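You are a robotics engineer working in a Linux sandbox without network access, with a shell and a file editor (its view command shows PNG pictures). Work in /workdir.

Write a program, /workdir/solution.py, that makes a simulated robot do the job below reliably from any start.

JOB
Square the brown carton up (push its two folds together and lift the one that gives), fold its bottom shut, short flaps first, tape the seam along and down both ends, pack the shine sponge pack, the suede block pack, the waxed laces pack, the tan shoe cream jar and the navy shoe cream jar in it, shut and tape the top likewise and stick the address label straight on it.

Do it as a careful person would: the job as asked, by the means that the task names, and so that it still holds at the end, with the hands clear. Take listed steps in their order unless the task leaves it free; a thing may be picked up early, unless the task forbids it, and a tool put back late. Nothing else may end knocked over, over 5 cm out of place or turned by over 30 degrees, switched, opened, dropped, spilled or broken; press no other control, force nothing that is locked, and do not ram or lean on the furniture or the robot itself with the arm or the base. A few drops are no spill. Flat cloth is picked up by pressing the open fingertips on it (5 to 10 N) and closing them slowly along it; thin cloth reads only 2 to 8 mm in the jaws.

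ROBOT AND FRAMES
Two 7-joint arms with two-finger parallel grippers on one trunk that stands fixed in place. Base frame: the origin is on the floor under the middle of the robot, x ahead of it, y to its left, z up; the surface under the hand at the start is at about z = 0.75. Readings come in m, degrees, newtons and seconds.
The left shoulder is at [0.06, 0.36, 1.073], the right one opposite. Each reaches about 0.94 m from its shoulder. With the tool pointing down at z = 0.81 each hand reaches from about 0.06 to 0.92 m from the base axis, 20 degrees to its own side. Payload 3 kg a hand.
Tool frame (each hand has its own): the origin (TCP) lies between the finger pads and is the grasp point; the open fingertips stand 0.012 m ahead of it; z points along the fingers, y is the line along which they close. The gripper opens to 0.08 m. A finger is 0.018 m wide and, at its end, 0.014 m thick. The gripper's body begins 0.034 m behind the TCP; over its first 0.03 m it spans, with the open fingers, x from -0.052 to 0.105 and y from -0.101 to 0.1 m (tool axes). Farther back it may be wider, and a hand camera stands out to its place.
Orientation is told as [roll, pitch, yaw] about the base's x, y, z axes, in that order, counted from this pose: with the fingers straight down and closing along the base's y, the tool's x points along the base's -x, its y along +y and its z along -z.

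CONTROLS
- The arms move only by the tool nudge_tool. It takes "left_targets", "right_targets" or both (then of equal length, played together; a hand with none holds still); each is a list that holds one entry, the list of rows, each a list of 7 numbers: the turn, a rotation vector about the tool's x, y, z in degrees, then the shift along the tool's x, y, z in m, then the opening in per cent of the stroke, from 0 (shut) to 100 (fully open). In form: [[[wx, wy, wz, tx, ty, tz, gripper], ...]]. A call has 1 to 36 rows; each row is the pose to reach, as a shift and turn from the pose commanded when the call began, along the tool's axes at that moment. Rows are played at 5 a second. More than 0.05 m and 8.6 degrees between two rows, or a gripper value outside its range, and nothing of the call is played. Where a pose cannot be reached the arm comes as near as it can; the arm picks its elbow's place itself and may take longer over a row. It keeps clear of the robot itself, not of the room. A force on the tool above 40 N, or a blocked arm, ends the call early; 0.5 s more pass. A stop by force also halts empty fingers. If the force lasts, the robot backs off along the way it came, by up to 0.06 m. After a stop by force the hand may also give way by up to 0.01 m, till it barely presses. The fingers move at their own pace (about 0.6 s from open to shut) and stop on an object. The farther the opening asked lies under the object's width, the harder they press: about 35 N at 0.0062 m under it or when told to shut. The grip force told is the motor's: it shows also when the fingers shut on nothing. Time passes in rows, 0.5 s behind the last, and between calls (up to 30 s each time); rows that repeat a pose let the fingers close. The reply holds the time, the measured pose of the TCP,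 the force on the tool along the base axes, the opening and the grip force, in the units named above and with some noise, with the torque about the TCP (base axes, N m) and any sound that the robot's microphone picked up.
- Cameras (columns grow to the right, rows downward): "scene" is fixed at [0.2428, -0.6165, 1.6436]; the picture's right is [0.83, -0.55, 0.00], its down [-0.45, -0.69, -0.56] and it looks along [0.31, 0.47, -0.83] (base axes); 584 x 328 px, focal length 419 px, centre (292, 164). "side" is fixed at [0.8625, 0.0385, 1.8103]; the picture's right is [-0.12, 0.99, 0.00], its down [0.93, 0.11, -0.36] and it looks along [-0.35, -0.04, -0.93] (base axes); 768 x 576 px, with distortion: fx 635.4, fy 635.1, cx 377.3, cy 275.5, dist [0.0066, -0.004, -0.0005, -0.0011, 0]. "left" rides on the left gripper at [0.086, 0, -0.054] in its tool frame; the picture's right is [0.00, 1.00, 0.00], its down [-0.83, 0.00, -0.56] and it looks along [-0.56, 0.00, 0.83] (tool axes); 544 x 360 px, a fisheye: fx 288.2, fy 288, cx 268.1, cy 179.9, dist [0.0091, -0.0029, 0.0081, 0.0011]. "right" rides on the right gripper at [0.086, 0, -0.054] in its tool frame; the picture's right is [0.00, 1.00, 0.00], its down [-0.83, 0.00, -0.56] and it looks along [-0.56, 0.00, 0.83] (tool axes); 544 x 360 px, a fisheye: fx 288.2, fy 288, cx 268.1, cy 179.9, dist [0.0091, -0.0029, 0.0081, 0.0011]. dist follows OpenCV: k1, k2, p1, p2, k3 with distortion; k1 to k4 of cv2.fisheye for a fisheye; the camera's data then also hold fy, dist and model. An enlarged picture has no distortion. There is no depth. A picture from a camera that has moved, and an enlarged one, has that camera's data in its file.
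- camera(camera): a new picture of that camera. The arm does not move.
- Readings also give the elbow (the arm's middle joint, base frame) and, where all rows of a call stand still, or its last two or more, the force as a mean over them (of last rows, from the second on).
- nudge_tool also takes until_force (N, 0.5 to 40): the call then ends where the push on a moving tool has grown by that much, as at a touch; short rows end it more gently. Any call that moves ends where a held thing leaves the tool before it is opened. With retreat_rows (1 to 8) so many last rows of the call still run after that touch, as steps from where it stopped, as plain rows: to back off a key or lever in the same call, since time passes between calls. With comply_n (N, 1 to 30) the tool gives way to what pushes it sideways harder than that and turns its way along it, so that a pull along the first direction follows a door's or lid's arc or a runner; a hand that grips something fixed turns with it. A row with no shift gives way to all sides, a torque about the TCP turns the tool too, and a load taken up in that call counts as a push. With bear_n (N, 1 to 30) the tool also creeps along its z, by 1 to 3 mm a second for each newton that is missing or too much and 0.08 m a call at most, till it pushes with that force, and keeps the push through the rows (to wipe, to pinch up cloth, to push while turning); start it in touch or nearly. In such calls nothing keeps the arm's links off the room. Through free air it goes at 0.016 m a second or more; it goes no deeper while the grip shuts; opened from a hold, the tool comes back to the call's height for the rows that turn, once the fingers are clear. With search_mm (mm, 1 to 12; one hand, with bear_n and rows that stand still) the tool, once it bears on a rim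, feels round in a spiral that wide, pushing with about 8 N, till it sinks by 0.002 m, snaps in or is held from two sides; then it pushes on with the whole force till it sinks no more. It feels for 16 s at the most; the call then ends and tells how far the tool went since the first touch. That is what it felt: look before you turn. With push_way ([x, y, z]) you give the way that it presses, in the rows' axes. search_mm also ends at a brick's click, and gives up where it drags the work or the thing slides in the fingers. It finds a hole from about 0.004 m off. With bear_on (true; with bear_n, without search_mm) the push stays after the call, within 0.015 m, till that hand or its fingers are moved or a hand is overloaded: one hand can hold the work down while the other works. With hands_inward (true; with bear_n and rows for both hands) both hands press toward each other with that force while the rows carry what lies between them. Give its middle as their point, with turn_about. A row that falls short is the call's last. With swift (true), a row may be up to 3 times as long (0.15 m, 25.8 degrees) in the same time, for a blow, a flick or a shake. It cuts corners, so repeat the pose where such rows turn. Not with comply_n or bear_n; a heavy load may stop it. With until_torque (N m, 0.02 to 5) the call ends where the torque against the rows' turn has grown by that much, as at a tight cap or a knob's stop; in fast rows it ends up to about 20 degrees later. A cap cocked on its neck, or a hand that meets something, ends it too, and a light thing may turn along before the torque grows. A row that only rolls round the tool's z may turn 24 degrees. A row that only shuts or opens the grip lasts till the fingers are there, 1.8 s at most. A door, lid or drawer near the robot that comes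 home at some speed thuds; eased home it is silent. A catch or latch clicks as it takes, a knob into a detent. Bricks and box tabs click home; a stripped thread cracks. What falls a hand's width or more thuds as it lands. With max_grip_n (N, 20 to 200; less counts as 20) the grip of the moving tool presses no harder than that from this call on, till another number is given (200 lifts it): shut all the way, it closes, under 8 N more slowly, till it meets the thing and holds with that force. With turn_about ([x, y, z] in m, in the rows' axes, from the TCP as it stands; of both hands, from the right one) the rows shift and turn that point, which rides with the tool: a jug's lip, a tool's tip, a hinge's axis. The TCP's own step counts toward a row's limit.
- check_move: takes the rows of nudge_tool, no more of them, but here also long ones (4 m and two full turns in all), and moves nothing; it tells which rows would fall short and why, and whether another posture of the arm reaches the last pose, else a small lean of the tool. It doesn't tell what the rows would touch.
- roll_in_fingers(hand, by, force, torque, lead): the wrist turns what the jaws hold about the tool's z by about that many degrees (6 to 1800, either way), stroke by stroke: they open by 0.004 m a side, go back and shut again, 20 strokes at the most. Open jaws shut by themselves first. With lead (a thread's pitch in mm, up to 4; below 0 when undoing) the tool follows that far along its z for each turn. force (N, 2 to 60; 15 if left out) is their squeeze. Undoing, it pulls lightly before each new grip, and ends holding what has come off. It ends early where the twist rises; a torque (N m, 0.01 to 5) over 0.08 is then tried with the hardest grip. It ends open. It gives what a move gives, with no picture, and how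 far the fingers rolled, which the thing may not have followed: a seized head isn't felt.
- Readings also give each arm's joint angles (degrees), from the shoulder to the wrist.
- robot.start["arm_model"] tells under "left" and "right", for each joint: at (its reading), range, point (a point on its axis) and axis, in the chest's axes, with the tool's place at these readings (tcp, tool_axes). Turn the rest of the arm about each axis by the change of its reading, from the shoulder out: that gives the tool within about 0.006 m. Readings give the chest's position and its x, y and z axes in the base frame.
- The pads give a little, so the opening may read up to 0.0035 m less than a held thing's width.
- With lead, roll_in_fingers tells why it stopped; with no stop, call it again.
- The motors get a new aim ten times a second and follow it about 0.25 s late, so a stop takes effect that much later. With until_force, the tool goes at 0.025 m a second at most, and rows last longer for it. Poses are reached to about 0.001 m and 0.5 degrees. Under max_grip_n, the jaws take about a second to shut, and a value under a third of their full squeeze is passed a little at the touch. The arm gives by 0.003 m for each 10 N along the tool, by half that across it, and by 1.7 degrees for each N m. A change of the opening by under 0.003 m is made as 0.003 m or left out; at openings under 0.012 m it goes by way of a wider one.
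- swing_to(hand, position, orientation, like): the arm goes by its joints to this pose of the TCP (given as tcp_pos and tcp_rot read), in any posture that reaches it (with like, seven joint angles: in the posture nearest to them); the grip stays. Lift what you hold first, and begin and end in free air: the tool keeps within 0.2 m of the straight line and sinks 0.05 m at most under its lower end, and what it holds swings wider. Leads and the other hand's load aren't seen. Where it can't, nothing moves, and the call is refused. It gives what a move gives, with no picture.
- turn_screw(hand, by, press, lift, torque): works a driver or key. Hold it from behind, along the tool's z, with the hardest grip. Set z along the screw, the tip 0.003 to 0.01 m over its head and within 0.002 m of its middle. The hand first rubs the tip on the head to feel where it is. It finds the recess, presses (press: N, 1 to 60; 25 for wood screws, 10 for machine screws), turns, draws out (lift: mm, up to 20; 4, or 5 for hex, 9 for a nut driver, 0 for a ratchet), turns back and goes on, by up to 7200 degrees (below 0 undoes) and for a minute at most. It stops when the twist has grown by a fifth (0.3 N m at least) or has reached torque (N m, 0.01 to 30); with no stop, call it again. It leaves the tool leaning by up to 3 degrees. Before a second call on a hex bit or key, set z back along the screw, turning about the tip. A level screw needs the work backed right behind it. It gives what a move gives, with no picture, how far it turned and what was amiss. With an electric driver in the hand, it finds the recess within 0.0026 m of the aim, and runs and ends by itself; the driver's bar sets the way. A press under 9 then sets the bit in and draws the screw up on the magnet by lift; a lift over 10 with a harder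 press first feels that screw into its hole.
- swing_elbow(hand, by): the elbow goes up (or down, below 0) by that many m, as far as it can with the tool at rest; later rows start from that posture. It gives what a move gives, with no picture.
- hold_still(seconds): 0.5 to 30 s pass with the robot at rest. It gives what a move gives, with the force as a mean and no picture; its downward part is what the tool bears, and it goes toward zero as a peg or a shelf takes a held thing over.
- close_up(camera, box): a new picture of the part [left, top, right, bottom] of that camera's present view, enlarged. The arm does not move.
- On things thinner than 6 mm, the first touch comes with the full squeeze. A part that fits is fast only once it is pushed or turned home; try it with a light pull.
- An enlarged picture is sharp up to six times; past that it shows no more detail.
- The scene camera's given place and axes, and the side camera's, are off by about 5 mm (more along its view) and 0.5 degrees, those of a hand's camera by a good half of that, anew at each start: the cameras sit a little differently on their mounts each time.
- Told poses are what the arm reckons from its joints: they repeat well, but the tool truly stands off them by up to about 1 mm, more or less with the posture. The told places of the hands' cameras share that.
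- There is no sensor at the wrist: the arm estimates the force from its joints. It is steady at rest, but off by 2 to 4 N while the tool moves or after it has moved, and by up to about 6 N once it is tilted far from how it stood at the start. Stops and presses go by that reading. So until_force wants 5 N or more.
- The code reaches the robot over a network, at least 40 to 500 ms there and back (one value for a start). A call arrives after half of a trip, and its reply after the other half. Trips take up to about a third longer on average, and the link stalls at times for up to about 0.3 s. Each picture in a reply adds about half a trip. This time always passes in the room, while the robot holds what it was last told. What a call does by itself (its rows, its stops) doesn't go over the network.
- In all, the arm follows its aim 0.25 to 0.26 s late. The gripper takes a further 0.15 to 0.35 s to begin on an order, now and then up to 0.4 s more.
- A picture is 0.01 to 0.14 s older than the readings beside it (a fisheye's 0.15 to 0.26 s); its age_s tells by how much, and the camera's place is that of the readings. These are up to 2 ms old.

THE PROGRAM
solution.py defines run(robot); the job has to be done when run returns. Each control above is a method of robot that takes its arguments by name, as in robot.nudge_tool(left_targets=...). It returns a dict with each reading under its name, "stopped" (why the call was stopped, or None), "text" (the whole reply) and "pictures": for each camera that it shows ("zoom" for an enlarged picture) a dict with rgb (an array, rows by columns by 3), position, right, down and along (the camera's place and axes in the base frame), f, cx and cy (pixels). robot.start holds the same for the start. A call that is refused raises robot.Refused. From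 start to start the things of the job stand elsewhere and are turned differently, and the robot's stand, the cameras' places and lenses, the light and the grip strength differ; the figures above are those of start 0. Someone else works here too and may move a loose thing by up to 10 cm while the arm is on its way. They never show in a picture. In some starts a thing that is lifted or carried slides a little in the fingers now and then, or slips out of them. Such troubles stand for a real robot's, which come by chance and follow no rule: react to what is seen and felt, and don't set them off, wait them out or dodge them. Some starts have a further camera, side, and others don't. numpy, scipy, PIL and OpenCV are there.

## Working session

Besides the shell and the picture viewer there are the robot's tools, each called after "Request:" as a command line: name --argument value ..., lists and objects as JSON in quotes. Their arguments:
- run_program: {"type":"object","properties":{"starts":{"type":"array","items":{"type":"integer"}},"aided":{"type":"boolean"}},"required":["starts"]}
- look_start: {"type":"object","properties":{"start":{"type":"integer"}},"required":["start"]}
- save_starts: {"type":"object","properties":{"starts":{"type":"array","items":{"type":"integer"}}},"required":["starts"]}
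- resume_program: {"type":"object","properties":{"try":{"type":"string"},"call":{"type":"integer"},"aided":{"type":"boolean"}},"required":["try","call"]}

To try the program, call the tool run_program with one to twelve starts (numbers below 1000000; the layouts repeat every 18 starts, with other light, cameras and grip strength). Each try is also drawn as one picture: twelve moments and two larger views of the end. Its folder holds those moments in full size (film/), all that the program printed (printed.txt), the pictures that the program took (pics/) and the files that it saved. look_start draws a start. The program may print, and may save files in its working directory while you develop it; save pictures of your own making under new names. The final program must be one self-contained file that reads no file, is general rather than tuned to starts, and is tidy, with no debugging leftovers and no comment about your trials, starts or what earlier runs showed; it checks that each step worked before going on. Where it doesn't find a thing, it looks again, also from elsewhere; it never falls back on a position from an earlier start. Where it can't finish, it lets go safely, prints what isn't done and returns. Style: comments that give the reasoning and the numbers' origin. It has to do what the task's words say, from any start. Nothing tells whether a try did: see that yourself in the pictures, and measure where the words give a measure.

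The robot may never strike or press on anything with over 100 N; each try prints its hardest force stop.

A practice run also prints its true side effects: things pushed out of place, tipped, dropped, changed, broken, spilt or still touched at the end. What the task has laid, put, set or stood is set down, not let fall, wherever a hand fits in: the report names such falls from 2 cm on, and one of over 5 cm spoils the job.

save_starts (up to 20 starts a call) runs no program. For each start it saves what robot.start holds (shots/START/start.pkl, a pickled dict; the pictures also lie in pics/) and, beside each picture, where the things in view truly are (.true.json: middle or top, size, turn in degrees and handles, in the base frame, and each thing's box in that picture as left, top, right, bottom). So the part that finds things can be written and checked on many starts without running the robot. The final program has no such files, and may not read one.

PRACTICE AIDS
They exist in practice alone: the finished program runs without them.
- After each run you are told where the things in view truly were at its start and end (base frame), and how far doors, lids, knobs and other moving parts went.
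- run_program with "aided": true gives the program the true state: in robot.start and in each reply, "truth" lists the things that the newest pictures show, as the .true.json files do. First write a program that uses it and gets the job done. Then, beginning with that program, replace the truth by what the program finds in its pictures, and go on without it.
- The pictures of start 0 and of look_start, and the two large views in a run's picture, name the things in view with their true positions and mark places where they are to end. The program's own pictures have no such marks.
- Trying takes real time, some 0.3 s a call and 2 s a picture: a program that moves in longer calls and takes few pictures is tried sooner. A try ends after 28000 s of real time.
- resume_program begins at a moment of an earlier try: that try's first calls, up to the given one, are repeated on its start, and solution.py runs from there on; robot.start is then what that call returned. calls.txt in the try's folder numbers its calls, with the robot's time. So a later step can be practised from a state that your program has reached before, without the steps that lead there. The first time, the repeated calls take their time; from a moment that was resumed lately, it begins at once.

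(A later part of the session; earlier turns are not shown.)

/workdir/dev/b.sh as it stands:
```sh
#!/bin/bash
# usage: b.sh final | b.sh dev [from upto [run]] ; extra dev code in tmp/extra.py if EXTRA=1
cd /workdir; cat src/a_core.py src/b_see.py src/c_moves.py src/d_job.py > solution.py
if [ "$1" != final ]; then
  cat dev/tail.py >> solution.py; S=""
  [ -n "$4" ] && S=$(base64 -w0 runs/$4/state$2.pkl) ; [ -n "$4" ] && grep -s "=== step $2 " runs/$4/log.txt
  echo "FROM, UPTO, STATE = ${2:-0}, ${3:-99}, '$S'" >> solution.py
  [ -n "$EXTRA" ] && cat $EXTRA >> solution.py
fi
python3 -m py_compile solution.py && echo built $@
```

```bash
cd /workdir; head -300 src/c_moves.py
```

```text
# ---------------------------------------------------------------------------------------------
# From the flat to a square tube that stands on its head
# ---------------------------------------------------------------------------------------------

def slide_flat(rig, eyes, flat, to):
    """Press the shut fingertips of both hands on the flat and drag it to `to`, square to the robot."""
    lean = 15 * ramp(flat.c[0], 0.62, 0.72)         # far out, the wrists lean back to reach
    low = TABLE + 0.014 + TIP + FINGER_THICK * sind(lean)

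    def poses(c, yaw, z):
        w, u = box_axes(yaw)
        return {h: (at(c + w * 0.08 + u * along, z), hand(leaning(-w, lean), SIDE[h] * u), 0)
                for h, along in zip(HANDS, (0.045, -0.17))}

    rig.swing_both(poses(flat.c, flat.yaw, TABLE + 0.2), 50)
    rig.go(**poses(flat.c, flat.yaw, low + 0.05), hold=2)
    eyes.confirm(flat, *HANDS)
    rig.go(**poses(flat.c, flat.yaw, low + 0.001), step=0.015)
    rig.go(left=(), right=(), hold=8, bear_n=8)
    rig.go(**{h: (at(p, rig.p[h][2]), R) for h, (p, R, _) in poses(to, 0, low).items()}, step=0.008, turn=2, bear_n=8)
    rig.go(**{h: (rig.p[h] + Z * 0.12,) for h in HANDS})


def open_flat(rig, eyes, flat, x_end):
    """The left fingertips stand against the left fold and the right ones push the right fold, which
    gives: it rises on an arc whose radius is the short wall (0.17 m), and they lift it along that."""
    x, y_fold = flat.c[0], flat.c[1] + 0.12
    R = {h: hand(-Z, SIDE[h] * Y) for h in HANDS}

    def poses(skew, x, squeeze, under, shift):
        """squeeze: how far the right tips aim into the fold; under: how far they lie below it;
        shift: how far the carton has come to the right."""
        # The left wall rises toward the left hand, which leans away from it and steps up off the table.
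        tip = V(x, y_fold + 0.006 - shift, TABLE + 0.002 + 0.009 * ramp(skew, 50, 62))
        leant = rot(X, -8 * ramp(skew, 48, 58) - 12 * ramp(skew, 62, 74)) @ R['left']
        corner = at(tip, TABLE + CARD)
        if skew > 40:       # then the wall rests on the fingertip or on the gripper's back
            wall = Y * sind(skew) + Z * cosd(skew)
            gap = max((corner + wall * CARD - q) @ wall for q in (tip, tip + leant @ V(-0.043, 0, -0.052)))
            corner -= Y * gap / sind(skew)
        else:
            corner -= Y * CARD * skew / 40
        fold = corner - Y * (0.24 + 0.17 * cosd(skew) + CARD * sind(skew)) + Z * (0.17 * sind(skew) - CARD * cosd(skew))
        push = fold + Y * (squeeze - under * math.tan(math.radians(max(0, skew - 90)))) - Z * under
        push[2] = max(push[2], TABLE + 0.0095 + (0.002 * (skew - 2) if skew < 6 else 0))
        edge = V(-FINGER_HALF, 0, TIP)
        return {'left': (tip - leant @ edge, leant), 'right': (push - R['right'] @ edge, R['right'])}

    # 0.006 m outside the folds; the right tips stay over the edge of the board beside them.
    beside = {'left': V(x, y_fold + FINGER_HALF + 0.006, TABLE + 0.002 + TIP),
              'right': V(x, y_fold - FLAT_LEN - FINGER_HALF - 0.006, TABLE + 0.0095 + TIP)}
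    rig.swing_both({h: (beside[h] + Z * 0.2, R[h]) for h in HANDS}, 55)
    rig.go(**{h: (beside[h] + Z * 0.05, R[h], 60) for h in HANDS}, hold=1)
    eyes.confirm(flat, *HANDS)
    rig.go(**{h: (beside[h],) for h in HANDS}, step=0.015)
    rig.go(right=(beside['right'] + Y * 0.012,), step=0.004)
    # First by friction alone, just so far that the fold stays ajar.
    rig.go(**poses(2, x, 0.0127, 0.002, 0), step=0.002, hold=1)
    rig.follow([poses(a, x, 0.0127 * (1 - ramp(a, 10, 55)), 0.002, 0) for a in np.r_[2.7:6:0.7, 6:30:1.6, 30:54:2]])
    rig.wait(2)
    rig.follow([poses(a, x, 0, 0.002, 0) for a in np.arange(50, 13, -4)])
    # Then with the tips under the fold, past square, and held there so that the creases set. On the
    # way the tube comes to the right, for the left hand's lean, and out to where it will be picked up.
    rig.go(right=[(beside['right'] + Z * 0.025,), (beside['right'] + Z * 0.002,)], step=0.01)
    rig.follow([poses(a, x + (x_end - x) * ramp(a, 60, 95), 0.01 * ramp(a, 7, 12) * (1 - ramp(a, 12, 55)),
                      0.014 + 0.008 * ramp(a, 70, 90), min(0.11, 0.17 * (1 - cosd(a))) * ramp(a, 30, 45))
                for a in np.r_[8:16:1, 16:40:2, 40:106.1:1.5]])
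    rig.wait(6)
    rig.follow([poses(a, x_end, 0, 0.022, 0.11) for a in np.arange(106, 44, -3)])
    rig.go(left=[(rig.p['left'] + Z * 0.02,), (rig.p['left'] + V(0, 0.02, 0.25),)],
           right=[(rig.p['right'] + V(0, -0.01, 0.03),), (rig.p['right'] + V(0, -0.02, 0.15),)])


def stand_up(rig, eyes, tube, to):
    """With level fingers, pinch the upper long flap at the near end, which is the carton's bottom.
    Lift the tube, let it come to hang and stand it under `to`."""
    skew = tube.rest[0]
    edge = at(tube.c - tube.w * TUBE_LEN / 2 + tube.u * (0.055 - 0.17 * cosd(skew)), TABLE + 0.006 + 0.17 * sind(skew))
    grip = edge + tube.w * 0.027
    level = hand(heading(-15 * ramp(-edge[1], 0.1, 0.22)), -Y)      # near its own shoulder the arm needs a slant
    hanging, R = rot(Y, 90) @ level, rot(Z, tube.yaw) @ level
    rig.park('left')
    rig.swing('right', at(grip + tube.w * 0.08, 1.08), hanging, 40)
    eyes.confirm(tube, 'right')
    rig.go(right=[(grip - tube.w * 0.04 + Z * 0.1, R, 70), (grip - tube.w * 0.052,)])
    rig.go(right=(grip,), step=0.02)
    rig.go(right=(grip, R, 0), hold=3)
    rig.expect('right', CARD, 'the flap')
    try:
        rig.go(right=(grip + Z * 0.1,), step=0.015, hold=2)
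        # The hand turns 10 degrees past upright, as the flap bends under the tube's weight.
        rig.go(right=(at(to, TABLE + 0.31), rot(Y, 100) @ level), turn=4, hold=3)
        rig.go(right=(at(to, TABLE + TUBE_LEN - 0.027), hanging), step=0.008, hold=3)
    except Dropped:
        raise
    except Failed:
        rig.set_down('right')
        raise
    rig.go(right=[(None, None, 40)] * 4 + [(rig.p['right'] + Z * 0.12,)], step=0.02)


def flap_grips(c, yaw, skew, z, opening=None):
    """Both hands upright over the middles of the short flaps."""
    w, u = box_axes(yaw)
    return {h: (at(c, z) + SIDE[h] * u * HALF_U, hand(-Z, u * cosd(skew) - w * sind(skew)), opening) for h in HANDS}


def carry_open(rig, eyes, box, to, to_yaw, square_at=None):
    """Pinch both short flaps and slide the carton to its place. With square_at, a place with room
    around it, shear it there first: from 48 degrees past square, its creases spring back to square."""
    c, yaw, skew, z = box.c, box.yaw, box.rest[0], box.top + 0.058
    rig.swing_both(flap_grips(c, yaw, skew, z + 0.12), 45)
    rig.go(**flap_grips(c, yaw, skew, z + 0.06, 50), hold=1)
    eyes.confirm(box, *HANDS)
    rig.go(**flap_grips(c, yaw, skew, z), step=0.02)
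    rig.go(**flap_grips(c, yaw, skew, z, 0), hold=3)
    for h in HANDS:
        rig.expect(h, CARD, 'a short flap')
    lifted = z + 0.002          # takes the weight off, so that it slides without leaning
    if square_at is not None:
        past = 138 if skew < 90 else 90 - 2 * (skew - 90)
        rig.follow([flap_grips(c + (square_at - c) * ramp(k, 0, 0.4), yaw * (1 - k), skew + (past - skew) * k, lifted)
                    for k in np.linspace(0, 1, 22)[1:]])
        rig.wait(5)
        rig.follow([flap_grips(square_at, 0, a, lifted) for a in np.linspace(past, 90, 11)[1:]])
        c, yaw = square_at, 0
    rig.follow([flap_grips(c + (to - c) * k, yaw + (to_yaw - yaw) * k, 90, lifted) for k in np.linspace(0, 1, 15)]
               + [flap_grips(to, to_yaw, 90, z)])
    rig.follow([flap_grips(to, to_yaw, 90, z, 50)] * 3 + [flap_grips(to, to_yaw, 90, z + 0.1)], step=0.02)


# ---------------------------------------------------------------------------------------------
# Flaps. Both hands work opposite each other, so that the light carton does not slide away.
# ---------------------------------------------------------------------------------------------

def fold_short(rig, eyes, box):
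    """The inner finger of each open hand pushes a short flap in and then under level, and holds it
    there till the crease has set so far that it comes back to level only."""
    crease, far_out = box.top - 0.0065, ramp(box.c[0], 0.6, 0.66)
    R = {'left': hand(-Z, box.w), 'right': hand(leaning(-box.w, 16 * far_out), -box.w)}
    # A leaning finger pushes with its corner. Off the flap's middle that would shear the carton,
    # and the flaps, which have 0.002 m of play, would land on the long walls.
    middle = {'left': box.c, 'right': box.c + box.w * FINGER_HALF * far_out}

    def poses(inset, up):
        """Of that finger's tip from the crease; its back is 0.054 m from the TCP."""
        out = box.u * (HALF_U - inset + 0.054)
        return {h: (at(middle[h] + SIDE[h] * out, crease + up) - R[h][:, 2] * TIP, R[h], 100) for h in HANDS}

    def along(way, **options):
        rig.follow([poses(*point) for point in way], **options)

    rig.swing_both(poses(-0.02, 0.14), 45)
    along([(-0.02, 0.11)], hold=2)
    eyes.confirm(box, *HANDS)
    along([(-0.02, 0.05)], step=0.02)       # any lower, and the gripper's body would land on the flap
    along([(-0.004, 0.05), (0.012, 0.048), (0.026, 0.036), (0.036, 0.018), (0.038, 0.0)], step=0.004)
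    along([(0.038, -0.024), (0.036, -0.028), (0.032, -0.031)], step=0.003)
    rig.wait(5)
    along([(0.038, -0.02), (0.038, 0.04)], step=0.008)
    along([(0.0, 0.13)])


def on_long_flap(box, side, angle, out, lean, inside=False):
    """An open hand with its fingertips on the far (+1) or near (-1) flap, `out` from the crease,
    while that is turned in by `angle`."""
    outward = side * box.w
    R = hand(leaning(outward, lean), outward)
    along = Z * cosd(angle) - outward * sind(angle)
    face = (outward * cosd(angle) + Z * sind(angle)) * (-1 if inside else 1)
    touch = at(box.c + outward * HALF_W, box.top - CARD / 2) + along * out + face * CARD / 2
    lead = R @ V(FINGER_HALF if inside else -FINGER_HALF, 0, TIP)
    if (angle < -lean) != inside:       # the flap's free edge meets the side of the fingers
        return touch + (along + R[:, 2]) * (FLAP - out) - lead, R, 100
    corner = min((R @ V(k * FINGER_HALF, 0, TIP) for k in (-1, 1)), key=lambda v: v @ face)
    return touch - lead + face * ((lead - corner) @ face), R, 100


def fold_long(rig, eyes, box):
    """Push both long flaps level and hold them. They spring back half way, which is enough for taping."""
    start, lean = -15, {'left': 0, 'right': 30}
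    splay = max(0, start - box.rest[1] + 3)         # the near flap may hang outward; it then catches up

    def poses(angle, off=0.0, up=0.0):
        found = {}
        for h, a in (('left', angle), ('right', angle - splay * (1 - ramp(angle, start, 45)))):
            # The tips creep toward the crease, and the hands are staggered, so that they pass each other.
            out = 0.064 - 0.004 * ramp(a, -30, 0) - 0.014 * ramp(a, 30, 80)
            p, R, opening = on_long_flap(box, SIDE[h], a, out, lean[h])
            found[h] = p + Z * up + SIDE[h] * (box.u * 0.035 + box.w * off), R, opening
        return found

    rig.swing_both(poses(start, 0.035, 0.13), 45)
    eyes.confirm(box, *HANDS)
    rig.go(**poses(start, 0.035), step=0.02)
    rig.go(**poses(start), step=0.007)
    rig.follow([poses(angle) for angle in np.linspace(start, 90, 27)])
    rig.wait(4)
    rig.go(**{h: (rig.p[h] + SIDE[h] * box.w * 0.03 + Z * 0.1,) for h in HANDS}, step=0.01)


def splay_near_flap(rig, eyes, box):
    """The gripper's body only gets deep enough into the carton with the near flap bent out of its way.
    The right hand holds the carton by a short flap meanwhile."""
    def pushing(angle, up=0.0):
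        p, R, opening = on_long_flap(box, -1, angle, 0.058, 28, inside=True)
        return p + Z * up + box.u * (0.05 + 0.05 * ramp(up, 0.06, 0.13)), R, opening

    grip, R, _ = flap_grips(box.c + box.w * 0.03, box.yaw, 90, box.top + 0.06)['right']
    rig.swing('right', grip + Z * 0.12, R, 45)
    rig.swing('left', *pushing(0, 0.13)[:2], 60)
    rig.go(right=(grip + Z * 0.06, R, 50), hold=1)
    eyes.confirm(box, 'right')
    rig.go(right=(grip,), step=0.02)
    rig.go(right=(grip, R, 0), hold=3)
    rig.expect('right', CARD, 'a short flap')
    rig.go(left=[pushing(10, 0.06), pushing(10)], step=0.02)
    rig.go(left=[pushing(angle) for angle in range(5, -86, -5)])
    rig.wait(3)
    rig.go(left=[pushing(-60), pushing(-35), pushing(-25, 0.06), pushing(-60, 0.17)], step=0.02)
    rig.go(right=[(grip, R, 50)] * 3 + [(grip + Z * 0.12,)], step=0.02)


# ---------------------------------------------------------------------------------------------
# The shut carton is too wide for the jaws, so it is clamped between the fingertips of both hands
# ---------------------------------------------------------------------------------------------

def carry_shut(rig, eyes, box, to):
    """Slide it to `to` and turn it square to the robot."""
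    def poses(c, yaw, gap, up):
        u = box_axes(yaw)[1]
        out = HALF_U + CARD / 2 + FINGER_HALF + gap
        return {h: (at(c + SIDE[h] * u * out, box.top + up), hand(-Z, SIDE[h] * u), 100) for h in HANDS}

    c, yaw, clamp = box.c, box.yaw, -0.002          # about 7 N
    rig.swing_both(poses(c, yaw, 0.015, 0.13), 50)
    eyes.confirm(box, *HANDS)
    rig.follow([poses(c, yaw, 0.015, 0.05), poses(c, yaw, 0.015, -0.022)], step=0.02)
    rig.go(**poses(c, yaw, clamp, -0.022), step=0.004, hold=1)
    rig.follow([poses(c + (to - c) * k, yaw * (1 - k), clamp, -0.018) for k in np.linspace(0, 1, 20)]
               + [poses(to, 0, clamp, -0.022)])
    rig.follow([poses(to, 0, 0.02, -0.022), poses(to, 0, 0.03, 0.12)], step=0.015)


def turn_over(rig, eyes, box):
    """Clamp the end walls, lift the carton and roll both wrists half a turn about its long axis."""
    def poses(roll, tilt, z, gap):
        """tilt: of the fingers from level; z: where they touch."""
        found = {}
        for h in HANDS:
            camera, inward = rot(box.u, roll) @ -Z, -SIDE[h] * box.u
            R = hand(inward * cosd(tilt) + camera * sind(tilt), camera)
            touch = at(box.c, z) - inward * (HALF_U + CARD / 2 + gap + FINGER_HALF * abs(sind(tilt)))
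            found[h] = touch - R[:, 2] * TIP, R, 100
        return found

    # 0.09 m from the taped face is near its middle of mass. At `high` its corners (0.13 m out) clear
    # the table and the wrists clear the things beside it; lower down the wrists have to stay raised.
    before, after, high = box.top - 0.09, TABLE + 0.09, 0.96
    clamp = -0.007          # about 11 N, so that it does not pivot on the fingertips
    stages = np.linspace(0, 1, 8)[1:]
    rig.swing_both(poses(0, 47, before + 0.16, 0.03), 40)
    eyes.confirm(box, *HANDS)
    rig.follow([poses(0, 47, before + 0.03, 0.02), poses(0, 47, before, 0.012)], step=0.02)
    rig.go(**poses(0, 47, before, clamp), step=0.004, hold=1)
    try:
        rig.go(**poses(0, 47, before + 0.04, clamp), step=0.01)
        rig.follow([poses(0, 47 - 37 * k, before + 0.04 + (high - before - 0.04) * k, clamp) for k in stages])
        rig.follow([poses(roll, 10 * cosd(roll), high, clamp) for roll in range(6, 181, 6)])
        rig.follow([poses(180, -10 - 16 * k, high + (after + 0.02 - high) * k, clamp) for k in stages])
        rig.go(**poses(180, -26, after, clamp), step=0.004, hold=1)
    except Failed:
        rig.set_down(*HANDS)
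        raise
    rig.follow([poses(180, -26, after + 0.002, 0.012), poses(180, -26, after + 0.06, 0.03),
                poses(180, -60, after + 0.2, 0.08)], step=0.02)


# ---------------------------------------------------------------------------------------------
# The tape gun
# ---------------------------------------------------------------------------------------------

HANDLE, ROLLER = 0.022, 0.014           # the handle's width and the roller's radius
# A push on the roller prises the jaws open, so the handle is held at its very front and as deep as
# the gripper's body allows, with the fingers slanting by 27 degrees so that the camera clears the
# roll. In the axes of the gun as it lies (ahead of the handle's middle, left, up from the floor):
GUN_HELD, GUN_HAND = V(0.052, 0, 0.7885), hand(X * sind(27) - Z * cosd(27), X)      # the TCP; the tool's axes
GUN_GRIP = GUN_HELD - V(0.233, -0.031, 0.791)       # the TCP from the roller's middle


def shift_gun(rig, eyes, gun, by):
    """Slide the gun to its left, held lightly by the top of its handle with an upright hand."""
    grip, R = at(gun.c + gun.w * 0.042, 0.809), hand(-Z, -gun.w)
    rig.swing('right', grip + Z * 0.2, R, 50)
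    rig.go(right=(grip + Z * 0.08, R, 55), hold=1)
    eyes.confirm(gun, 'right')
    rig.reach('right', grip)
    rig.go(right=(grip, R, 0), hold=3)
```

```bash
cd /workdir; tail -n +301 src/c_moves.py
```

```text
    rig.expect('right', HANDLE, 'the tape gun')
    rig.go(right=(grip + gun.u * by,), step=0.007)
    rig.go(right=[(None, None, 45)] * 3 + [(grip + gun.u * by + Z * 0.2,)])


def gun_grip(c, yaw):
    """The tool's pose at the handle of a gun that lies at c."""
    return c + rot(Z, yaw) @ GUN_HELD, rot(Z, yaw) @ GUN_HAND


def take_gun(rig, eyes, gun):
    p, R = gun_grip(gun.c, gun.yaw)
    rig.swing('right', p + Z * 0.2, R, 76)      # elbow out: the posture from which all of the seam is reached
    rig.go(right=(p + Z * 0.07, R, 45), hold=1)
    gun = eyes.confirm(gun, 'right')
    rig.reach('right', *gun_grip(gun.c, gun.yaw))
    rig.go(right=(None, None, 0), hold=4)
    rig.expect('right', HANDLE, 'the tape gun')


def gun_slip(view, then, p, R):
    """How far the gun has slid along its handle and tipped about the jaws between two pictures. The
    first was taken with the tool at p, R; the camera rides with the tool, so the second is fitted
    as if it were taken from there too."""
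    lying = R @ GUN_HAND.T

    def shape(slide, tip):
        return [p + (solid - GUN_HELD + X * slide) @ (lying @ rot(Y, tip)).T for solid in gun_reds(0, 0, 0)]

    views = then, View(dict(then.picture, rgb=view.picture['rgb']), then.lens, then.hiding)
    before, after = (Finder([v], 'red', shape).refine((0, 0), (0.005, 4)) for v in views)
    return after - before


def gun_pose(box, slip, along, up, lean):
    """The tool's pose for the roller's middle over the seam, allowing for the gun's slip in the jaws.
    The gun points down and travels toward +u, with its handle leaning that way by `lean`."""
    ahead, side = leaning(box.u, lean), np.cross(Z, box.u)
    axes = np.column_stack([ahead, np.cross(side, ahead), side])
    return at(box.c + box.u * along, box.top + up) + axes @ (GUN_GRIP - X * slip[0]), axes @ rot(Y, -slip[1]) @ GUN_HAND


def run_tape(rig, eyes, box, slip):
    """Roll the tape on: up the right end wall, along the seam and down the left end wall. The left
    hand holds the flaps down ahead of the roller. Round the edges the roller goes free, because the
    jaws are too weak to push it over them; the tape is drawn tight over them all the same."""
    end, tail = HALF_U + CARD / 2, 0.06
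    roller = partial(gun_pose, box, slip)

    def pressed(along, up, lean, newtons=8, wall=False):
        """The roller pressed on a point of the lid or the right wall, with a drag of a quarter of that.
        The arm gives 0.0003 m per N, and the gun 0.0013 more across the line from the jaws to the roller."""
        normal, travel = (-box.u, Z) if wall else (Z, box.u)
        force = newtons * (normal - 0.25 * travel)
        p, R = roller(along + ROLLER * normal @ box.u, up + ROLLER * normal[2], lean)
        soft = unit(np.cross(box.w, at(box.c + box.u * along, box.top + up) - p))
        return p - 0.0003 * force - 0.0013 * soft * (soft @ force), R

    # The open left hand comes down astride the seam, one finger on each flap.
    hold, R = at(box.c + box.u * 0.07, box.top), hand(leaning(box.u, 25), box.u)
    rig.swing('left', hold + Z * 0.18 + box.u * 0.03, R, 45)
    rig.go(left=(hold + Z * 0.09, R, 100), hold=1)
    eyes.confirm(box, 'left')
    rig.go(left=(hold + Z * 0.022,), step=0.008)
    rig.go(left=(hold + Z * 0.008,), step=0.002, hold=2)
    # The elbow is kept level throughout; left alone it would drift till a joint runs out.
    rig.elbow('right', 88)
    rig.go(right=roller(-end - ROLLER - 0.015, -tail, 5), step=0.02)
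    # The tape needs about 4 N to catch. At the wall a weak grip gives way at little more than that,
    # and it holds best while it is giving way: so more is asked, and more again a third of the way up.
    rig.go(right=pressed(-end, -tail, 5, 10, wall=True), step=0.004, hold=2)
    rig.go(right=pressed(-end, -0.036, 5, 12, wall=True), step=0.004)
    rig.go(right=pressed(-end, -0.036, 5, 14, wall=True), step=0.004, hold=1)
    rig.go(right=[pressed(-end, -0.02, 5, 15, wall=True), pressed(-end, -0.003, 5, 11, wall=True)], step=0.004)
    over = [roller(along - end, up, 5) for along, up in ((-0.005, 0.008), (-0.001, 0.02), (0.01, 0.02))]
    rig.go(right=over + [pressed(0.01 - end, 0, 5)], step=0.004)
    rig.elbow('right', 86)
    rig.go(right=pressed(-0.03, 0, 5), step=0.005)
    rig.elbow('right', 86)
    # The tape holds the flaps now. The left hand makes way, and holds the carton by its far edge.
    rig.go(left=(hold + Z * 0.06 + box.u * 0.01,), step=0.015)
    hold, R = at(box.c + box.w * 0.074, box.top), hand(leaning(box.w, 25), box.w)
    rig.go(left=[(hold + Z * 0.08 + box.u * 0.06 + box.w * 0.03, R), (hold + Z * 0.03,)])
    rig.go(left=(hold + Z * 0.008,), step=0.004, hold=2)
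    # The handle leans ever more, as the roll has to clear the lid while the roller is down the wall.
    rig.go(right=[pressed(along, 0, 5 + 35 * ramp(along, -0.03, end))
                  for along in np.linspace(-0.025, end - 0.003, 30)])
    rig.go(right=[roller(end + 0.013, 0.013, 44), roller(end + 0.021, 0.002, 50),
                  roller(end + 0.021, -0.014, 54)], step=0.005, turn=3)
    rig.go(right=roller(end + ROLLER - 0.011, -0.013, 54), step=0.003, hold=1)
    rig.go(right=roller(end + ROLLER - 0.011, -0.056, 54), step=0.004, hold=1)
    rig.go(right=[roller(end + ROLLER + 0.02, -0.056, 54), roller(end + ROLLER + 0.02, 0.04, 40)], step=0.02)
    rig.go(left=[(hold + Z * 0.04 + box.w * 0.02,), (hold + V(0, 0.12, 0.07),)])
    rig.park('left')
    rig.go(right=roller(-0.03, 0.06, 5))
    rig.elbow('right', 86)


def tape(rig, eyes, gun, box, home):
    """Fetch the gun, tape the seam and lay the gun down at `home`, also if the taping fails."""
    def lay_back():
        p, R = gun_grip(*home)
        rig.go(right=[ready, (at(p, 1.08), R)])
        rig.elbow('right', 70)
        rig.go(right=(p + Z * 0.04,))
        rig.go(right=(p + Z * 0.001,), step=0.005, hold=1, until_force=10)
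        rig.go(right=[(None, None, 45)] * 3 + [(p + Z * 0.2,)])

    take_gun(rig, eyes, gun)
    taken, at_rest = (rig.p['right'], rig.R['right']), eyes.view('right')
    ready = gun_pose(box, (0, 0), -HALF_U - 0.06, 0.03, -10)
    try:
        rig.go(right=(taken[0] + Z * 0.04,), step=0.01)
        rig.go(right=[(at(taken[0], 1.08),), ready], hold=1)
        rig.expect('right', HANDLE, 'the tape gun')
        slip = gun_slip(eyes.view('right'), at_rest, *taken)
        if abs(slip[0]) > 0.015 or abs(slip[1]) > 10:       # more would take the wrist out of its range
            raise Failed('the tape gun has slipped in the jaws')
        run_tape(rig, eyes, box, slip)
    except Dropped:
        raise
    except Failed:
        rig.rise('left')
        rig.park('left')
        rig.go(right=(rig.p['right'] + Z * 0.1,), step=0.02)
        lay_back()
        raise
    lay_back()


# ---------------------------------------------------------------------------------------------
# The goods and the label
# ---------------------------------------------------------------------------------------------

CARRY_Z = 1.02          # the TCP's height with a good that passes over the flaps
SPARE = 0.014           # how much wider than a good the jaws open; it is seen to within 0.003 m


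class Hold(NamedTuple):
    """How a good sits in the jaws. Its place is (its middle, the way the camera points, its foot's height)."""
    kind: Kind
    shift: float        # of the fingers from its middle, toward the camera
    depth: float        # of the fingertips under its top

    def pose(self, c, camera_yaw, foot):
        """The hand is placed, and for a jar leant, so that its back clears the carton's wall."""
        lean, ahead = (7, 0.003) if self.kind.jar else (0, 0.005)
        toward = heading(camera_yaw)
        p = at(c + toward * (ahead + self.shift), foot + self.kind.size[2] + TIP - self.depth)
        return p, hand(leaning(toward, lean), toward)

    def on_end(self):
        return self.kind.size[2] > self.kind.size[0]

    def check(self, rig):
        rig.expect('left', self.kind.size[1], self.kind.name)


def holds(thing):
    """The ways to hold a good, best first: by the middle, 0.016 m down a pack or 0.01 m down a lid;
    then those for a tight spot. The fingertips stay over the board, also if the good lies beside it."""
    kind = thing.kind
    usual = min(0.01 if kind.most else 0.016, thing.rest[0] + kind.size[2] - BOARD_TOP - 0.003)
    end = kind.size[0] / 2 - 0.011
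    shifts = [0] if kind.jar else [0, end / 2, -end / 2, end, -end]
    return [Hold(kind, shift, depth) for shift in shifts for depth in (usual, min(usual, 0.008))]


def take_good(rig, eyes, thing, hold, camera_yaw):
    """Returns the place where it was taken."""
    p, R = hold.pose(thing.c, camera_yaw, thing.rest[0])
    rig.park('right')
    rig.swing('left', at(p, CARRY_Z), R, 50)
    rig.go(left=(p + Z * 0.06, R, (hold.kind.size[1] + SPARE) / PER_CENT), hold=1)
    now = eyes.confirm(thing, 'left')
    place = now.c, camera_yaw + now.yaw - thing.yaw, thing.rest[0]
    rig.reach('left', *hold.pose(*place))
    rig.go(left=(None, None, 0), hold=5, max_grip_n=20)
    hold.check(rig)
    return place


def carry_good(rig, hold, start, end):
    """Up, and over to above another place. The turn has a stop half way, to keep to the wrist's range."""
    way = [hold.pose(*[a + (b - a) * k for a, b in zip(start, end)]) for k in (0, 0.5, 1)]
    if rig.p['left'][2] < CARRY_Z - 0.05:
        rig.go(left=(rig.p['left'] + Z * 0.05,), step=0.015)
    rig.go(left=[(at(p, CARRY_Z), R) for p, R in way])
    hold.check(rig)


def lower_good(rig, hold, place, clear, aside=0 * Z):
    """Come down fast till the foot is at `clear`, then by touch, and let go. Up to the last 0.01 m
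    the hand keeps `aside` of the place."""
    p, R = hold.pose(*place)
    rig.go(left=(p + aside + Z * (clear - place[2]), R), step=0.02)
    rig.go(left=[(p + aside + Z * 0.011,), (p + Z * 0.003,), (p,)], step=0.004, hold=1, until_force=10)
    hold.check(rig)
    rig.go(left=(None, None, (hold.kind.size[1] + SPARE) / PER_CENT), hold=3)
    if hold.on_end():           # one finger tips it onto its face
        rig.go(left=[(None, None, 100)] * 3 + [(rig.p['left'] + R[:, 1] * 0.06,)], step=0.008)
    rig.go(left=(rig.p['left'] + Z * 0.05,), step=0.015)
    rig.go(left=(at(rig.p['left'], CARRY_Z), None, 100), hold=1, max_grip_n=200)


def pack(rig, eyes, thing, hold, camera_yaw, box, across, foot):
    """Set a good down in the carton, `across` from its middle and with its foot at that height. The
    gripper's body nearly fills the carton: it enters with its jaws along the carton, and with its
    camera toward the wall that the good is farther from."""
    start = take_good(rig, eyes, thing, hold, camera_yaw)
    place = box.c + box.w * across, box.yaw + 180 * (across > 0), foot
    aside = -box.w * 0.006          # clear of the far wall, or of the packs' pile
    entry = place[0] + aside, *place[1:]
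    carry_good(rig, hold, start, entry)
    try:
        length, width, height = hold.kind.size
        held = slab(*entry[0][:2], box.yaw, (length + 0.02, width + 0.012), CARRY_Z + 0.01, height + 0.02)
        eyes.confirm(box, 'left', held=[held])
        lower_good(rig, hold, place, FLOOR + 0.08, aside)       # over all that can be in there yet
    except Dropped:
        raise
    except Failed:          # back to where it stood
        carry_good(rig, hold, entry, start)
        lower_good(rig, hold, start, start[2] + 0.03)
        raise


def label_hand(ahead, pitch):
    """One pad over the other, on a plane that slopes down along `ahead` by `pitch`."""
    return hand(ahead * cosd(pitch) - Z * sind(pitch), np.cross(ahead, Z))


def take_label(rig, eyes, label):
    """The label's near end sticks out of the feeder. Pinch 0.018 m of it and peel it off upward."""
    def pinch():
        R = label_hand(label.w, 40)         # any flatter, and the gripper's body would touch the board
        return at(label.c - label.w * (LABEL_SIZE[0] / 2 - 0.018), LABEL_Z) - R[:, 2] * TIP, R

    over = pinch()[0] + label.w * 0.05 + Z * 0.17, label_hand(label.w, 52)
    rig.swing('right', *over, 70)
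    label = eyes.confirm(label, 'right')
    p, R = pinch()
    rig.go(right=[(p - label.w * 0.03 + Z * 0.05, R, 35), (p - label.w * 0.025,)])
    rig.go(right=(p,), step=0.01)
    p = p + Z * 0.013                       # the lower finger bends the end up into the jaws' slope
    rig.go(right=(p, R, 18), step=0.004)
    rig.go(right=(p, R, 0), hold=4)
    rig.go(right=(p + Z * 0.06,), step=0.005)
    rig.go(right=(over[0] + Z * 0.013, over[1]), step=0.02, hold=1)
    if Finder([eyes.view('right')], 'white', label.kind.shape).quality(label.pose) > 0.3:
        raise Failed('the label is still on the feeder')


def lay_label(rig, eyes, box, middle):
    """The label hangs from the jaws. Let its free end catch on the lid, draw the rest down after it
    along the carton, which keeps it straight, and slip the lower finger out from under it."""
    ahead = -box.u

    def pose(back, up, pitch):
        """Of the fingertips from where the free end is to lie."""
        R = label_hand(ahead, pitch)
        return at(middle + ahead * (0.06 - back), box.top + up) - R[:, 2] * TIP, R

    rig.swing('right', *pose(0.065, 0.2, 45), 55)
    p, R = pose(0.065, 0.1, 40)
    rig.go(right=(p, R), step=0.025, turn=5, hold=1)
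    eyes.confirm(box, 'right', held=[block(p + R[:, 2] * 0.06 - Z * 0.01, R[:, 0] * 0.045, R[:, 2] * 0.06, Z * 0.02)])
    # The hand draws back and steepens as it sinks, so that the label curls onto the lid without a fold.
    way = (0.068, 0.072, 40), (0.078, 0.05, 44), (0.086, 0.032, 54), (0.09, 0.02, 64)
    rig.go(right=[pose(*point) for point in way], step=0.004)
    rig.go(right=(None, None, 20), hold=4)
    rig.go(right=(rig.p['right'] - ahead * 0.025 + Z * 0.004,), step=0.004)
    rig.go(right=(rig.p['right'] + Z * 0.06,), step=0.01)


def press_label(rig, label, box):
    """Press it on in the middle and at both ends; 0.003 m of overtravel give about 12 N."""
    R = hand(-Z, -box.u)
    rig.swing('right', at(label.c, box.top + 0.15), R, 50)
    for along in (0, 0.038, -0.038):
        p = at(label.c + box.u * along, box.top + TIP)
        rig.go(right=(p + Z * 0.012, R, 25), step=0.03)
        rig.go(right=(p - Z * 0.003,), step=0.004, hold=3)
        rig.go(right=(p + Z * 0.012,), step=0.01)
    rig.go(right=(p + Z * 0.12,))
```

```bash
cd /workdir; cat src/d_job.py
```

```text
# ---------------------------------------------------------------------------------------------
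# The job
# ---------------------------------------------------------------------------------------------

WORK_YAW = 50       # turned so, the seam runs where the right arm can lead the gun all along it
# Four viewpoints round the board on each side, as (ahead of the flat, out from it, azimuth, angle, distance).
SURVEY = ((0.0, 0.33, -130, 22, 0.42), (0.03, 0.36, 180, 30, 0.34),
          (-0.02, 0.3, 180, 2, 0.42), (0.04, 0.26, 90, 28, 0.4))


class Job:
    """The steps, each with its check. self.box is the carton as last seen; its `rest` holds its
    skew and, once it stands, the angles of the near, far, right and left flap."""

    def __init__(self, robot):
        self.rig = Rig(robot)
        self.eyes = Eyes(self.rig)
        self.faults = (Failed, robot.Refused)
        self.felt = []          # (a good's place, the spot) where a fingertip has met something

    def steps(self):
        return [('find the things', self.survey),
                ('open the flat carton', self.open_carton),
                ('stand it up', self.stand_carton),
                ('square it', self.square_carton),
                ('fold its bottom shut', self.shut),
                ('tape its bottom', self.tape_seam),
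                ('turn it over', self.turn_carton),
                ('pack the goods', self.pack_goods),
                ('fold its top shut', self.shut),
                ('tape its top', self.tape_seam),
                ('stick the label on', self.stick_label)]

    def let_go(self):
        self.rig.release()
        for h in HANDS:
            self.rig.rise(h)

    def achieve(self, done, act, look, tries=4):
        """Act and look again till it is done. A thing that was moved meanwhile is just sought anew."""
        why = 'it did not take'
        for _ in range(tries):
            if done():
                return
            try:
                act()
            except Moved as moved:
                why = moved
                for h in HANDS:
                    self.rig.rise(h)
            except self.faults as fault:
                why = fault
                self.let_go()
            look()
        if not done():
            raise Failed(why)

    def see_box(self, kind=None, c=None, yaw=None, rest=None):
        """Look for the carton, both as it should be now and as it was."""
        was = self.box
        should = np.r_[(was.c if c is None else c)[:2], was.yaw if yaw is None else yaw,
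                       was.rest if rest is None else rest]
        guesses = [(kind or was.kind, should)]
        if kind or c is not None or was.kind is LYING:
            guesses.append((was.kind, was.pose))
        self.box = self.eyes.find(*guesses)

    def box_at(self, c, yaw):
        return norm(self.box.c - c) < 0.02 and abs(self.box.yaw - yaw) < 6

    # The places -----------------------------------------------------------------------------

    def survey(self):
        rig, eyes = self.rig, self.eyes
        for h in HANDS[::-1]:
            rig.park(h)
        # The flat lies somewhere in front of the robot, with a board on each side of it.
        flat = eyes.find((LYING, V(0.62, 0.04, 0, 2)), reach=0.25)
        self.order_board, self.goods = self.survey_board('left', flat, GOODS)
        tool_board, (self.gun, self.label) = self.survey_board('right', flat, (GUN, LABEL_FED))
        self.plan({'left': self.order_board, 'right': tool_board})
        self.box = eyes.find((LYING, flat.pose))

    def survey_board(self, h, flat, kinds):
        """Look at one board from all round, calibrate that hand's camera on it and find what lies on it."""
        eyes, lens, kind, s = self.eyes, self.eyes.lenses[h], BOARDS[h], SIDE[h]
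        middle = at(flat.c - flat.u * 0.085, TABLE)
        views = [eyes.look(middle + X * ahead, [(h, s * out, s * azimuth, down, far)])[0]
                 for ahead, out, azimuth, down, far in SURVEY]
        guess = V(middle[0], middle[1] + s * 0.36, 0, 1)
        hiding = [feeder(fit(LABEL_FED, views, guess[:3], 0.22))] if LABEL_FED in kinds else []
        board = fit(kind, [view.anew(hiding) for view in views], guess, 0.15)
        lens.match([view.picture for view in views + flat.finder.views if view.lens is lens],
                   board.c[0] - kind.size[0] / 2 - 0.03)
        lens.calibrate(0)
        board = fit(kind, [view.anew(hiding) for view in views], board.pose, 0) or eyes.find((kind, guess))
        # A board that seems too large tells how much nearer the camera is than it is said to be.
        far = np.mean([norm(view.origin - at(board.c, BOARD_TOP)) for view in board.finder.views])
        lens.calibrate(np.clip((board.rest[0] - 1) * far, -0.01, 0.01))
        views, guess = [view.anew() for view in views], np.r_[board.pose[:3], BOARD_TOP]
        guesses = [(thing, guess[:len(thing.steps)]) for thing in kinds]
        things = [fit(thing, views, pose, 0.13) or eyes.find((thing, pose)) for thing, pose in guesses]
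        self.rig.park(h)
        return board, things

    def plan(self, boards):
        """The carton has the lane between the boards, which is little wider than the flat."""
        def edge(h, x):
            board = boards[h]
            point = board.c - SIDE[h] * board.u * board.kind.size[1] / 2
            return point[1] + (x - point[0]) * board.w[1] / board.w[0]

        near = {h: boards[h].c[0] - boards[h].kind.size[0] / 2 for h in HANDS}
        # The flat is opened so near that the right hand's body (0.1 m) stays short of the tape roll.
        x = near['right'] + 0.046
        left, right = edge('left', x), max(edge('right', x + dx) for dx in (-0.035, 0.135))
        # The left fingertips need 0.034 m of table beside the fold; the right ones can stay over the board.
        self.flat_place = V(x, right + max(0.003, (left - right - FLAT_LEN - 0.034) / 2) + FLAT_LEN - 0.12, 0)
        # Standing, it stays on the table (whose edge is some 0.045 m short of the boards) but near
        # enough for the wrists, and between the tape roll and the goods.
        x = max(0.58, min(near.values()) + 0.075)
        self.lane = V(x, (left + right) / 2, 0)
        # At the gun the gripper's body (0.101 m to each side) must miss the feeder and the corner of
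        # the turned carton (0.148 m). Apart from that, the farther right the easier for the right arm.
        self.gun_home = self.gun.c + self.gun.u * max(0, self.crowding()), self.gun.yaw
        self.work_place = V(x, max(-0.045, gun_grip(*self.gun_home)[0][1] + 0.256), 0)
        # Turning over and packing need room for the left hand's body on the side of the goods.
        self.fill_place = V(x, min(left - 0.21, self.lane[1] + 0.02), 0)
        self.spare_place = V(x, right + HALF_U + 0.012, 0)

    def crowding(self):
        """How much too near the gun lies to the feeder, which reaches 0.06 m from the label."""
        return 0.168 - (self.gun.c - self.label.c) @ self.label.u

    # The carton -----------------------------------------------------------------------------

    def open_carton(self):
        def placed():
            return norm(self.box.c - self.flat_place) < 0.012 and abs(self.box.yaw) < 2.5

        def act():
            if self.box.rest[0] < 12:
                self.achieve(placed, lambda: slide_flat(self.rig, self.eyes, self.box, self.flat_place),
                             lambda: self.see_box(c=self.flat_place, yaw=0))
            open_flat(self.rig, self.eyes, self.box, x_end())

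        def x_end():
            """The level hand that stands it up needs room between the tube and its own shoulder."""
            return max(self.flat_place[0], 0.6 + 0.055 * ramp(-self.lane[1], 0, 0.12))

        # It springs back to about 45 degrees, and has then come 0.12 m to the right.
        self.achieve(lambda: self.box.rest[0] > 32, act,
                     lambda: self.see_box(c=V(x_end(), self.flat_place[1] - 0.12), rest=[45]))

    def stand_carton(self):
        # The pinch is 0.065 m from the middle of the hanging tube.
        self.achieve(lambda: self.box.kind is UPTURNED,
                     lambda: stand_up(self.rig, self.eyes, self.box, self.lane + X * 0.065),
                     lambda: self.see_box(UPTURNED, self.lane, 0, (55, 0, 0, 0, 0)))

    def place_open(self, c, yaw):
        """Bring the open carton to a place, and square it on the way if it is not."""
        def square():
            return abs(self.box.rest[0] - 90) < 5

        self.achieve(lambda: square() and self.box_at(c, yaw),
                     lambda: carry_open(self.rig, self.eyes, self.box, c, yaw, None if square() else self.lane),
                     lambda: self.see_box(c=c, yaw=yaw, rest=np.r_[90, self.box.rest[1:]]))

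    def square_carton(self):
        # A near flap that has been bent out is weaker than the far one: the carton then gives way
        # toward it by 0.009 m as the two are folded.
        self.place_open(self.work_place + heading(WORK_YAW) * 0.009 * (self.box.rest[1] < -30), WORK_YAW)

    def shut(self):
        """A short flap that stands a little above level does not show, but it jams the long ones.
        So as long as those are up, each try begins with the short flaps."""
        def act():
            if max(self.box.rest[1:3]) < 25:
                fold_short(self.rig, self.eyes, self.box)
                self.see_box(rest=np.r_[self.box.rest[:3], 88, 88])
            if min(self.box.rest[3:]) < 40:
                raise Failed('a short flap is not down')
            fold_long(self.rig, self.eyes, self.box)

        self.square_carton()
        self.achieve(lambda: min(self.box.rest[1:3]) > 38, act, lambda: self.see_box(rest=(90, 52, 52, 88, 88)))

    def see_gun(self):
        self.rig.park('left')
        self.gun = self.eyes.find((GUN, self.gun.pose))
        self.label = fit(LABEL_FED, self.gun.finder.views, self.label.pose, 0.13) or self.label

    def tape_seam(self):
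        rig, eyes = self.rig, self.eyes

        def act():
            self.see_gun()
            self.achieve(lambda: self.crowding() < 0.004,
                         lambda: shift_gun(rig, eyes, self.gun, self.crowding()), self.see_gun)
            tape(rig, eyes, self.gun, self.box, self.gun_home)

        def look():
            """The usual views show the seam and the left end; the right end needs one more."""
            nonlocal taped
            self.see_box(rest=(90, 90, 90, 90, 90))
            box = self.box
            end = eyes.look(at(box.c - box.u * 0.1, box.top - 0.02), [('right', 0, box.yaw - 115, 48, 0.27)])
            taped = min(box.rest[1:3]) > 70 and tape_shows(box, box.finder.views + end, (-1, 1))

        taped = False
        self.achieve(lambda: taped, act, look)

    def turn_carton(self):
        def look():
            """Both ways up it has much the same outline, so the tape on top tells."""
            shut = self.box.rest
            self.see_box(UPRIGHT, rest=(90, 0, 0, 0, 0))
            views, pose = self.box.finder.views, self.box.pose
            self.box = fit(UPTURNED, views, np.r_[pose[:3], shut], 0)
            if not tape_shows(self.box, views, ()):
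                self.box = fit(UPRIGHT, views, np.r_[pose[:4], 0, 0, 0, 0], 0)

        def act():
            self.achieve(lambda: self.box_at(self.fill_place, 0),
                         lambda: carry_shut(self.rig, self.eyes, self.box, self.fill_place),
                         lambda: self.see_box(c=self.fill_place, yaw=0))
            turn_over(self.rig, self.eyes, self.box)

        self.achieve(lambda: self.box.kind is UPRIGHT, act, look)

    # The goods and the label ----------------------------------------------------------------

    def pack_goods(self):
        rig, eyes = self.rig, self.eyes
        self.achieve(lambda: self.box.rest[1] < -30, lambda: splay_near_flap(rig, eyes, self.box),
                     lambda: self.see_box(rest=(90, -45, 0, 0, 0)))
        # The hand only fits over the carton's middle line, so the goods make two piles there: the
        # packs, largest first, by the far wall and the jars by the near one. Both end under the lid.
        piles = {0.032: FLOOR, -0.047: FLOOR}
        while self.goods:
            across = -0.047 if self.goods[0].kind.jar else 0.032
            piles[across] += self.pack_next(across, piles[across])
            self.goods.pop(0)
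        self.see_box()

    def see_good(self, astray):
        """The next good. One that is astray may lie anywhere between its board and the carton."""
        thing, board = self.goods[0], self.order_board
        kinds = fallen(thing.kind) if astray else [thing.kind]
        guess = np.r_[(thing.c + self.box.c + Y * HALF_U)[:2] / 2, 0, (TABLE + BOARD_TOP) / 2] if astray else thing.pose
        self.rig.park('right')
        thing = self.eyes.find(*[(kind, guess) for kind in kinds], reach=0.24 if astray else 0.13)
        on_board = np.all(abs(V(board.w, board.u) @ (thing.c - board.c)) < V(*board.kind.size) / 2)
        guess = np.r_[thing.pose[:3], BOARD_TOP if on_board else TABLE]
        return max((fit(kind, thing.finder.views, guess, 0.015) for kind in kinds), key=lambda seen: seen.quality)

    def grasp(self, thing):
        """The hold on a good and the way that the camera is to point; None if the carton is in the way.
        Only -45 to 275 degrees let the wrist turn to the carton. Room for the fingers comes first."""
        def room(grasp, solids):
            hold, yaw = grasp
            return min(0.003, clearance(*hold.pose(thing.c, yaw, thing.rest[0]), hold.kind.size[1] + SPARE, solids))

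        yaws = np.arange(-45, 275, 22.5) if thing.kind.most else thing.yaw + np.arange(-360, 541, 180)
        ways = holds(thing)
        yaws = [yaw for yaw in sorted(yaws, key=lambda yaw: abs(yaw - 110))
                if -45 <= yaw <= 275 and reaches('left', *ways[0].pose(thing.c, yaw, thing.rest[0]), 50)]
        grasps = [grasp for grasp in itertools.product(ways, yaws) if room(grasp, self.box.solids()) == 0.003]
        others = [solid for other in self.goods[1:] for solid in other.solids()]
        others += [spot for c, spot in self.felt if norm(c - thing.c) < 0.006]
        return max(grasps, key=lambda grasp: round(room(grasp, others), 4), default=None)

    def put_back(self, thing):
        """Bring a good back to its own place on the board, where the hand can take it as it should."""
        own = self.goods[0]
        grasps = self.grasp(thing), self.grasp(own)
        if None in grasps:
            raise Failed(f'the hand cannot get at {thing.kind.name}')
        hold, yaw = grasps[0][0], grasps[1][1]
        place = own.c, yaw, BOARD_TOP
        if hold.on_end():       # so that it tips over into that place
            place = own.c + heading(yaw) * hold.kind.size[2] / 2, yaw - 90, BOARD_TOP
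        carry_good(self.rig, hold, take_good(self.rig, self.eyes, thing, *grasps[0]), place)
        lower_good(self.rig, hold, place, BOARD_TOP + 0.03)

    def pack_next(self, across, foot):
        """Returns by how much the pile is sure to have grown; a good that slips may also fall in."""
        rig, eyes, kind = self.rig, self.eyes, self.goods[0].kind
        packed, astray, grown = False, False, 0

        def act():
            nonlocal packed, grown
            thing = self.see_good(astray)
            if self.grasp(thing) is None:
                self.place_open(self.spare_place, 0)
                thing = self.see_good(True)
            grasp = self.grasp(thing)
            try:
                if grasp is None or grasp[0].shift or grasp[0].on_end() or self.box_at(self.spare_place, 0):
                    self.put_back(thing)
                elif self.box_at(self.fill_place, 0):
                    # Over the near pile, the gripper's back meets the carton's rim 0.017 m above the floor.
                    pack(rig, eyes, thing, *grasp, self.box, across, max(foot, FLOOR + 0.017 * (across < 0)))
                    packed, grown = lies_in(self.box, kind, eyes.view('left')), thing.kind.size[2]
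            except Blocked:         # by a thing that was not seen, so the next grasp has to be another
                spots = fingertips(rig.pos('left'), rig.axes('left'), rig.width('left'))
                self.felt += [(thing.c, spot) for spot in spots]
                raise
            if not self.box_at(self.fill_place, 0):
                self.place_open(self.fill_place, 0)

        def look():
            nonlocal packed, astray
            if not packed:
                self.see_box()
                rig.park('right')
                above = eyes.look(at(self.box.c, FLOOR), [('left', 0, 180, 4, 0.38)])[0]
                packed, astray = lies_in(self.box, kind, above), True

        self.achieve(lambda: packed, act, look, tries=7)
        return grown

    def stick_label(self):
        rig, eyes = self.rig, self.eyes
        stage = 'fed'

        def act():
            nonlocal stage
            rig.park('left')
            if stage == 'fed':
                self.label = eyes.find((LABEL_FED, self.label.pose))
                take_label(rig, eyes, self.label)
                stage = 'held'
            # In the middle of the near flap, as the leaflet shows it.
            lay_label(rig, eyes, self.box, self.box.c - self.box.w * 0.04)
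            stage = 'laid'

        self.achieve(lambda: stage == 'laid', act, self.see_box)
        box = self.box
        guess = np.r_[(box.c - box.w * 0.04)[:2], box.yaw + 90]
        label = fit(LABEL_LAID, box.finder.views, guess, 0.06) or eyes.find((LABEL_LAID, guess))
        rig.park('left')
        press_label(rig, label, box)
        self.see_box()
        label = fit(LABEL_LAID, self.box.finder.views, label.pose, 0.03)
        if not label or abs(wrap(label.yaw - self.box.yaw, 90)) > 5:
            raise Failed('the label does not lie straight on the lid')


def run(robot):
    job = Job(robot)
    steps = job.steps()
    try:
        while steps:
            steps[0][1]()
            steps.pop(0)
    except Exception as why:        # whatever it is, the hands still have to let go and clear off
        print(f'Stopped, as {why}. Not done: {", ".join(what for what, _ in steps)}.')
    try:
        if steps:
            job.let_go()
        for h in HANDS:
            job.rig.park(h)
    except job.faults as why:
        print(f'The hands are not parked, as {why}.')
```

```bash
cd /workdir; dev/b.sh final; awk 'length>120' solution.py | head; python3 -m pyflakes solution.py 2>/dev/null | head; timeout 550 python3 dev/dry2.py all 2>&1 | tail -40
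```

```text
built final
 0 t=925 n=397 y=-0.040 look>slide_flat: r swing sinks -0.141; look>slide_flat: l swing sinks -0.143; open_flat: r hits gun 0.005; tape: r limit j2 1; turn_over: r hits gun 0.003; carry_open: l limit j7 2 
 1 t=927 n=398 y=-0.045 look>slide_flat: r swing sinks -0.103; look>slide_flat: l swing sinks -0.132; tape: r limit j2 0.500; carry_open: l limit j7 2 
 2 t=922 n=397 y=0.017 look>slide_flat: r swing sinks -0.125; look>slide_flat: l swing sinks -0.124; tape: r limit j2 2 
 3 t=922 n=396 y=-0.045 look>slide_flat: r swing sinks -0.108; look>slide_flat: l swing sinks -0.163; tape: r limit j2 2; carry_open: l limit j7 2 
 4 t=926 n=397 y=-0.045 look>slide_flat: r swing sinks -0.140; look>slide_flat: l swing sinks -0.133; open_flat: r hits gun -0.000; tape: r limit j2 1; turn_over: r hits gun 0.003; carry_open: l limit j7 2 
 5 t=920 n=395 y=0.026 look>slide_flat: r swing sinks -0.128; look>slide_flat: l swing sinks -0.155; tape: r limit j2 0.698; turn_over: r hits gun 0.001; take_label: r limit j5 2 
 6 t=921 n=396 y=-0.038 look>slide_flat: r swing sinks -0.114; look>slide_flat: l swing sinks -0.144; tape: r limit j2 2; carry_open: l limit j7 2 
 7 t=924 n=397 y=-0.045 look>slide_flat: r swing sinks -0.100; look>slide_flat: l swing sinks -0.112; tape: r limit j2 2; carry_open: l limit j7 2 
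 8 t=927 n=397 y=-0.045 look>slide_flat: r swing sinks -0.094; look>slide_flat: l swing sinks -0.160; tape: r limit j2 2; carry_open: l limit j7 2 
 9 t=922 n=396 y=-0.032 look>slide_flat: r swing sinks -0.106; look>slide_flat: l swing sinks -0.124; tape: r limit j2 2; carry_open: l limit j7 3 
10 t=924 n=397 y=-0.045 look>slide_flat: r swing sinks -0.111; look>slide_flat: l swing sinks -0.146; tape: r limit j2 1; turn_over: r hits gun 0.003; carry_open: l limit j7 2 
11 t=922 n=396 y=0.017 look>slide_flat: r swing sinks -0.098; look>slide_flat: l swing sinks -0.117; tape: r limit j2 2 
12 t=923 n=396 y=-0.045 look>slide_flat: r swing sinks -0.111; look>slide_flat: l swing sinks -0.150; tape: r limit j2 0.500; tape: r limit j5 0.561 
13 t=925 n=397 y=-0.045 look>slide_flat: r swing sinks -0.134; look>slide_flat: l swing sinks -0.154; open_flat: r hits gun 0.002; tape: r limit j2 1; carry_open: l limit j7 2 
14 t=923 n=396 y=-0.045 look>slide_flat: r swing sinks -0.122; look>slide_flat: l swing sinks -0.153; tape: r limit j2 0.500; tape: r limit j5 0.689 
15 t=925 n=397 y=-0.045 look>slide_flat: r swing sinks -0.151; look>slide_flat: l swing sinks -0.155; tape: r limit j2 2; carry_open: l limit j7 2 
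16 t=920 n=396 y=-0.045 look>slide_flat: r swing sinks -0.149; look>slide_flat: l swing sinks -0.148; tape: r limit j2 0.500; tape: r limit j5 0.500 
17 t=923 n=397 y=-0.045 look>slide_flat: r swing sinks -0.101; look>slide_flat: l swing sinks -0.155; tape: r limit j2 2; carry_open: l limit j7 2 
```

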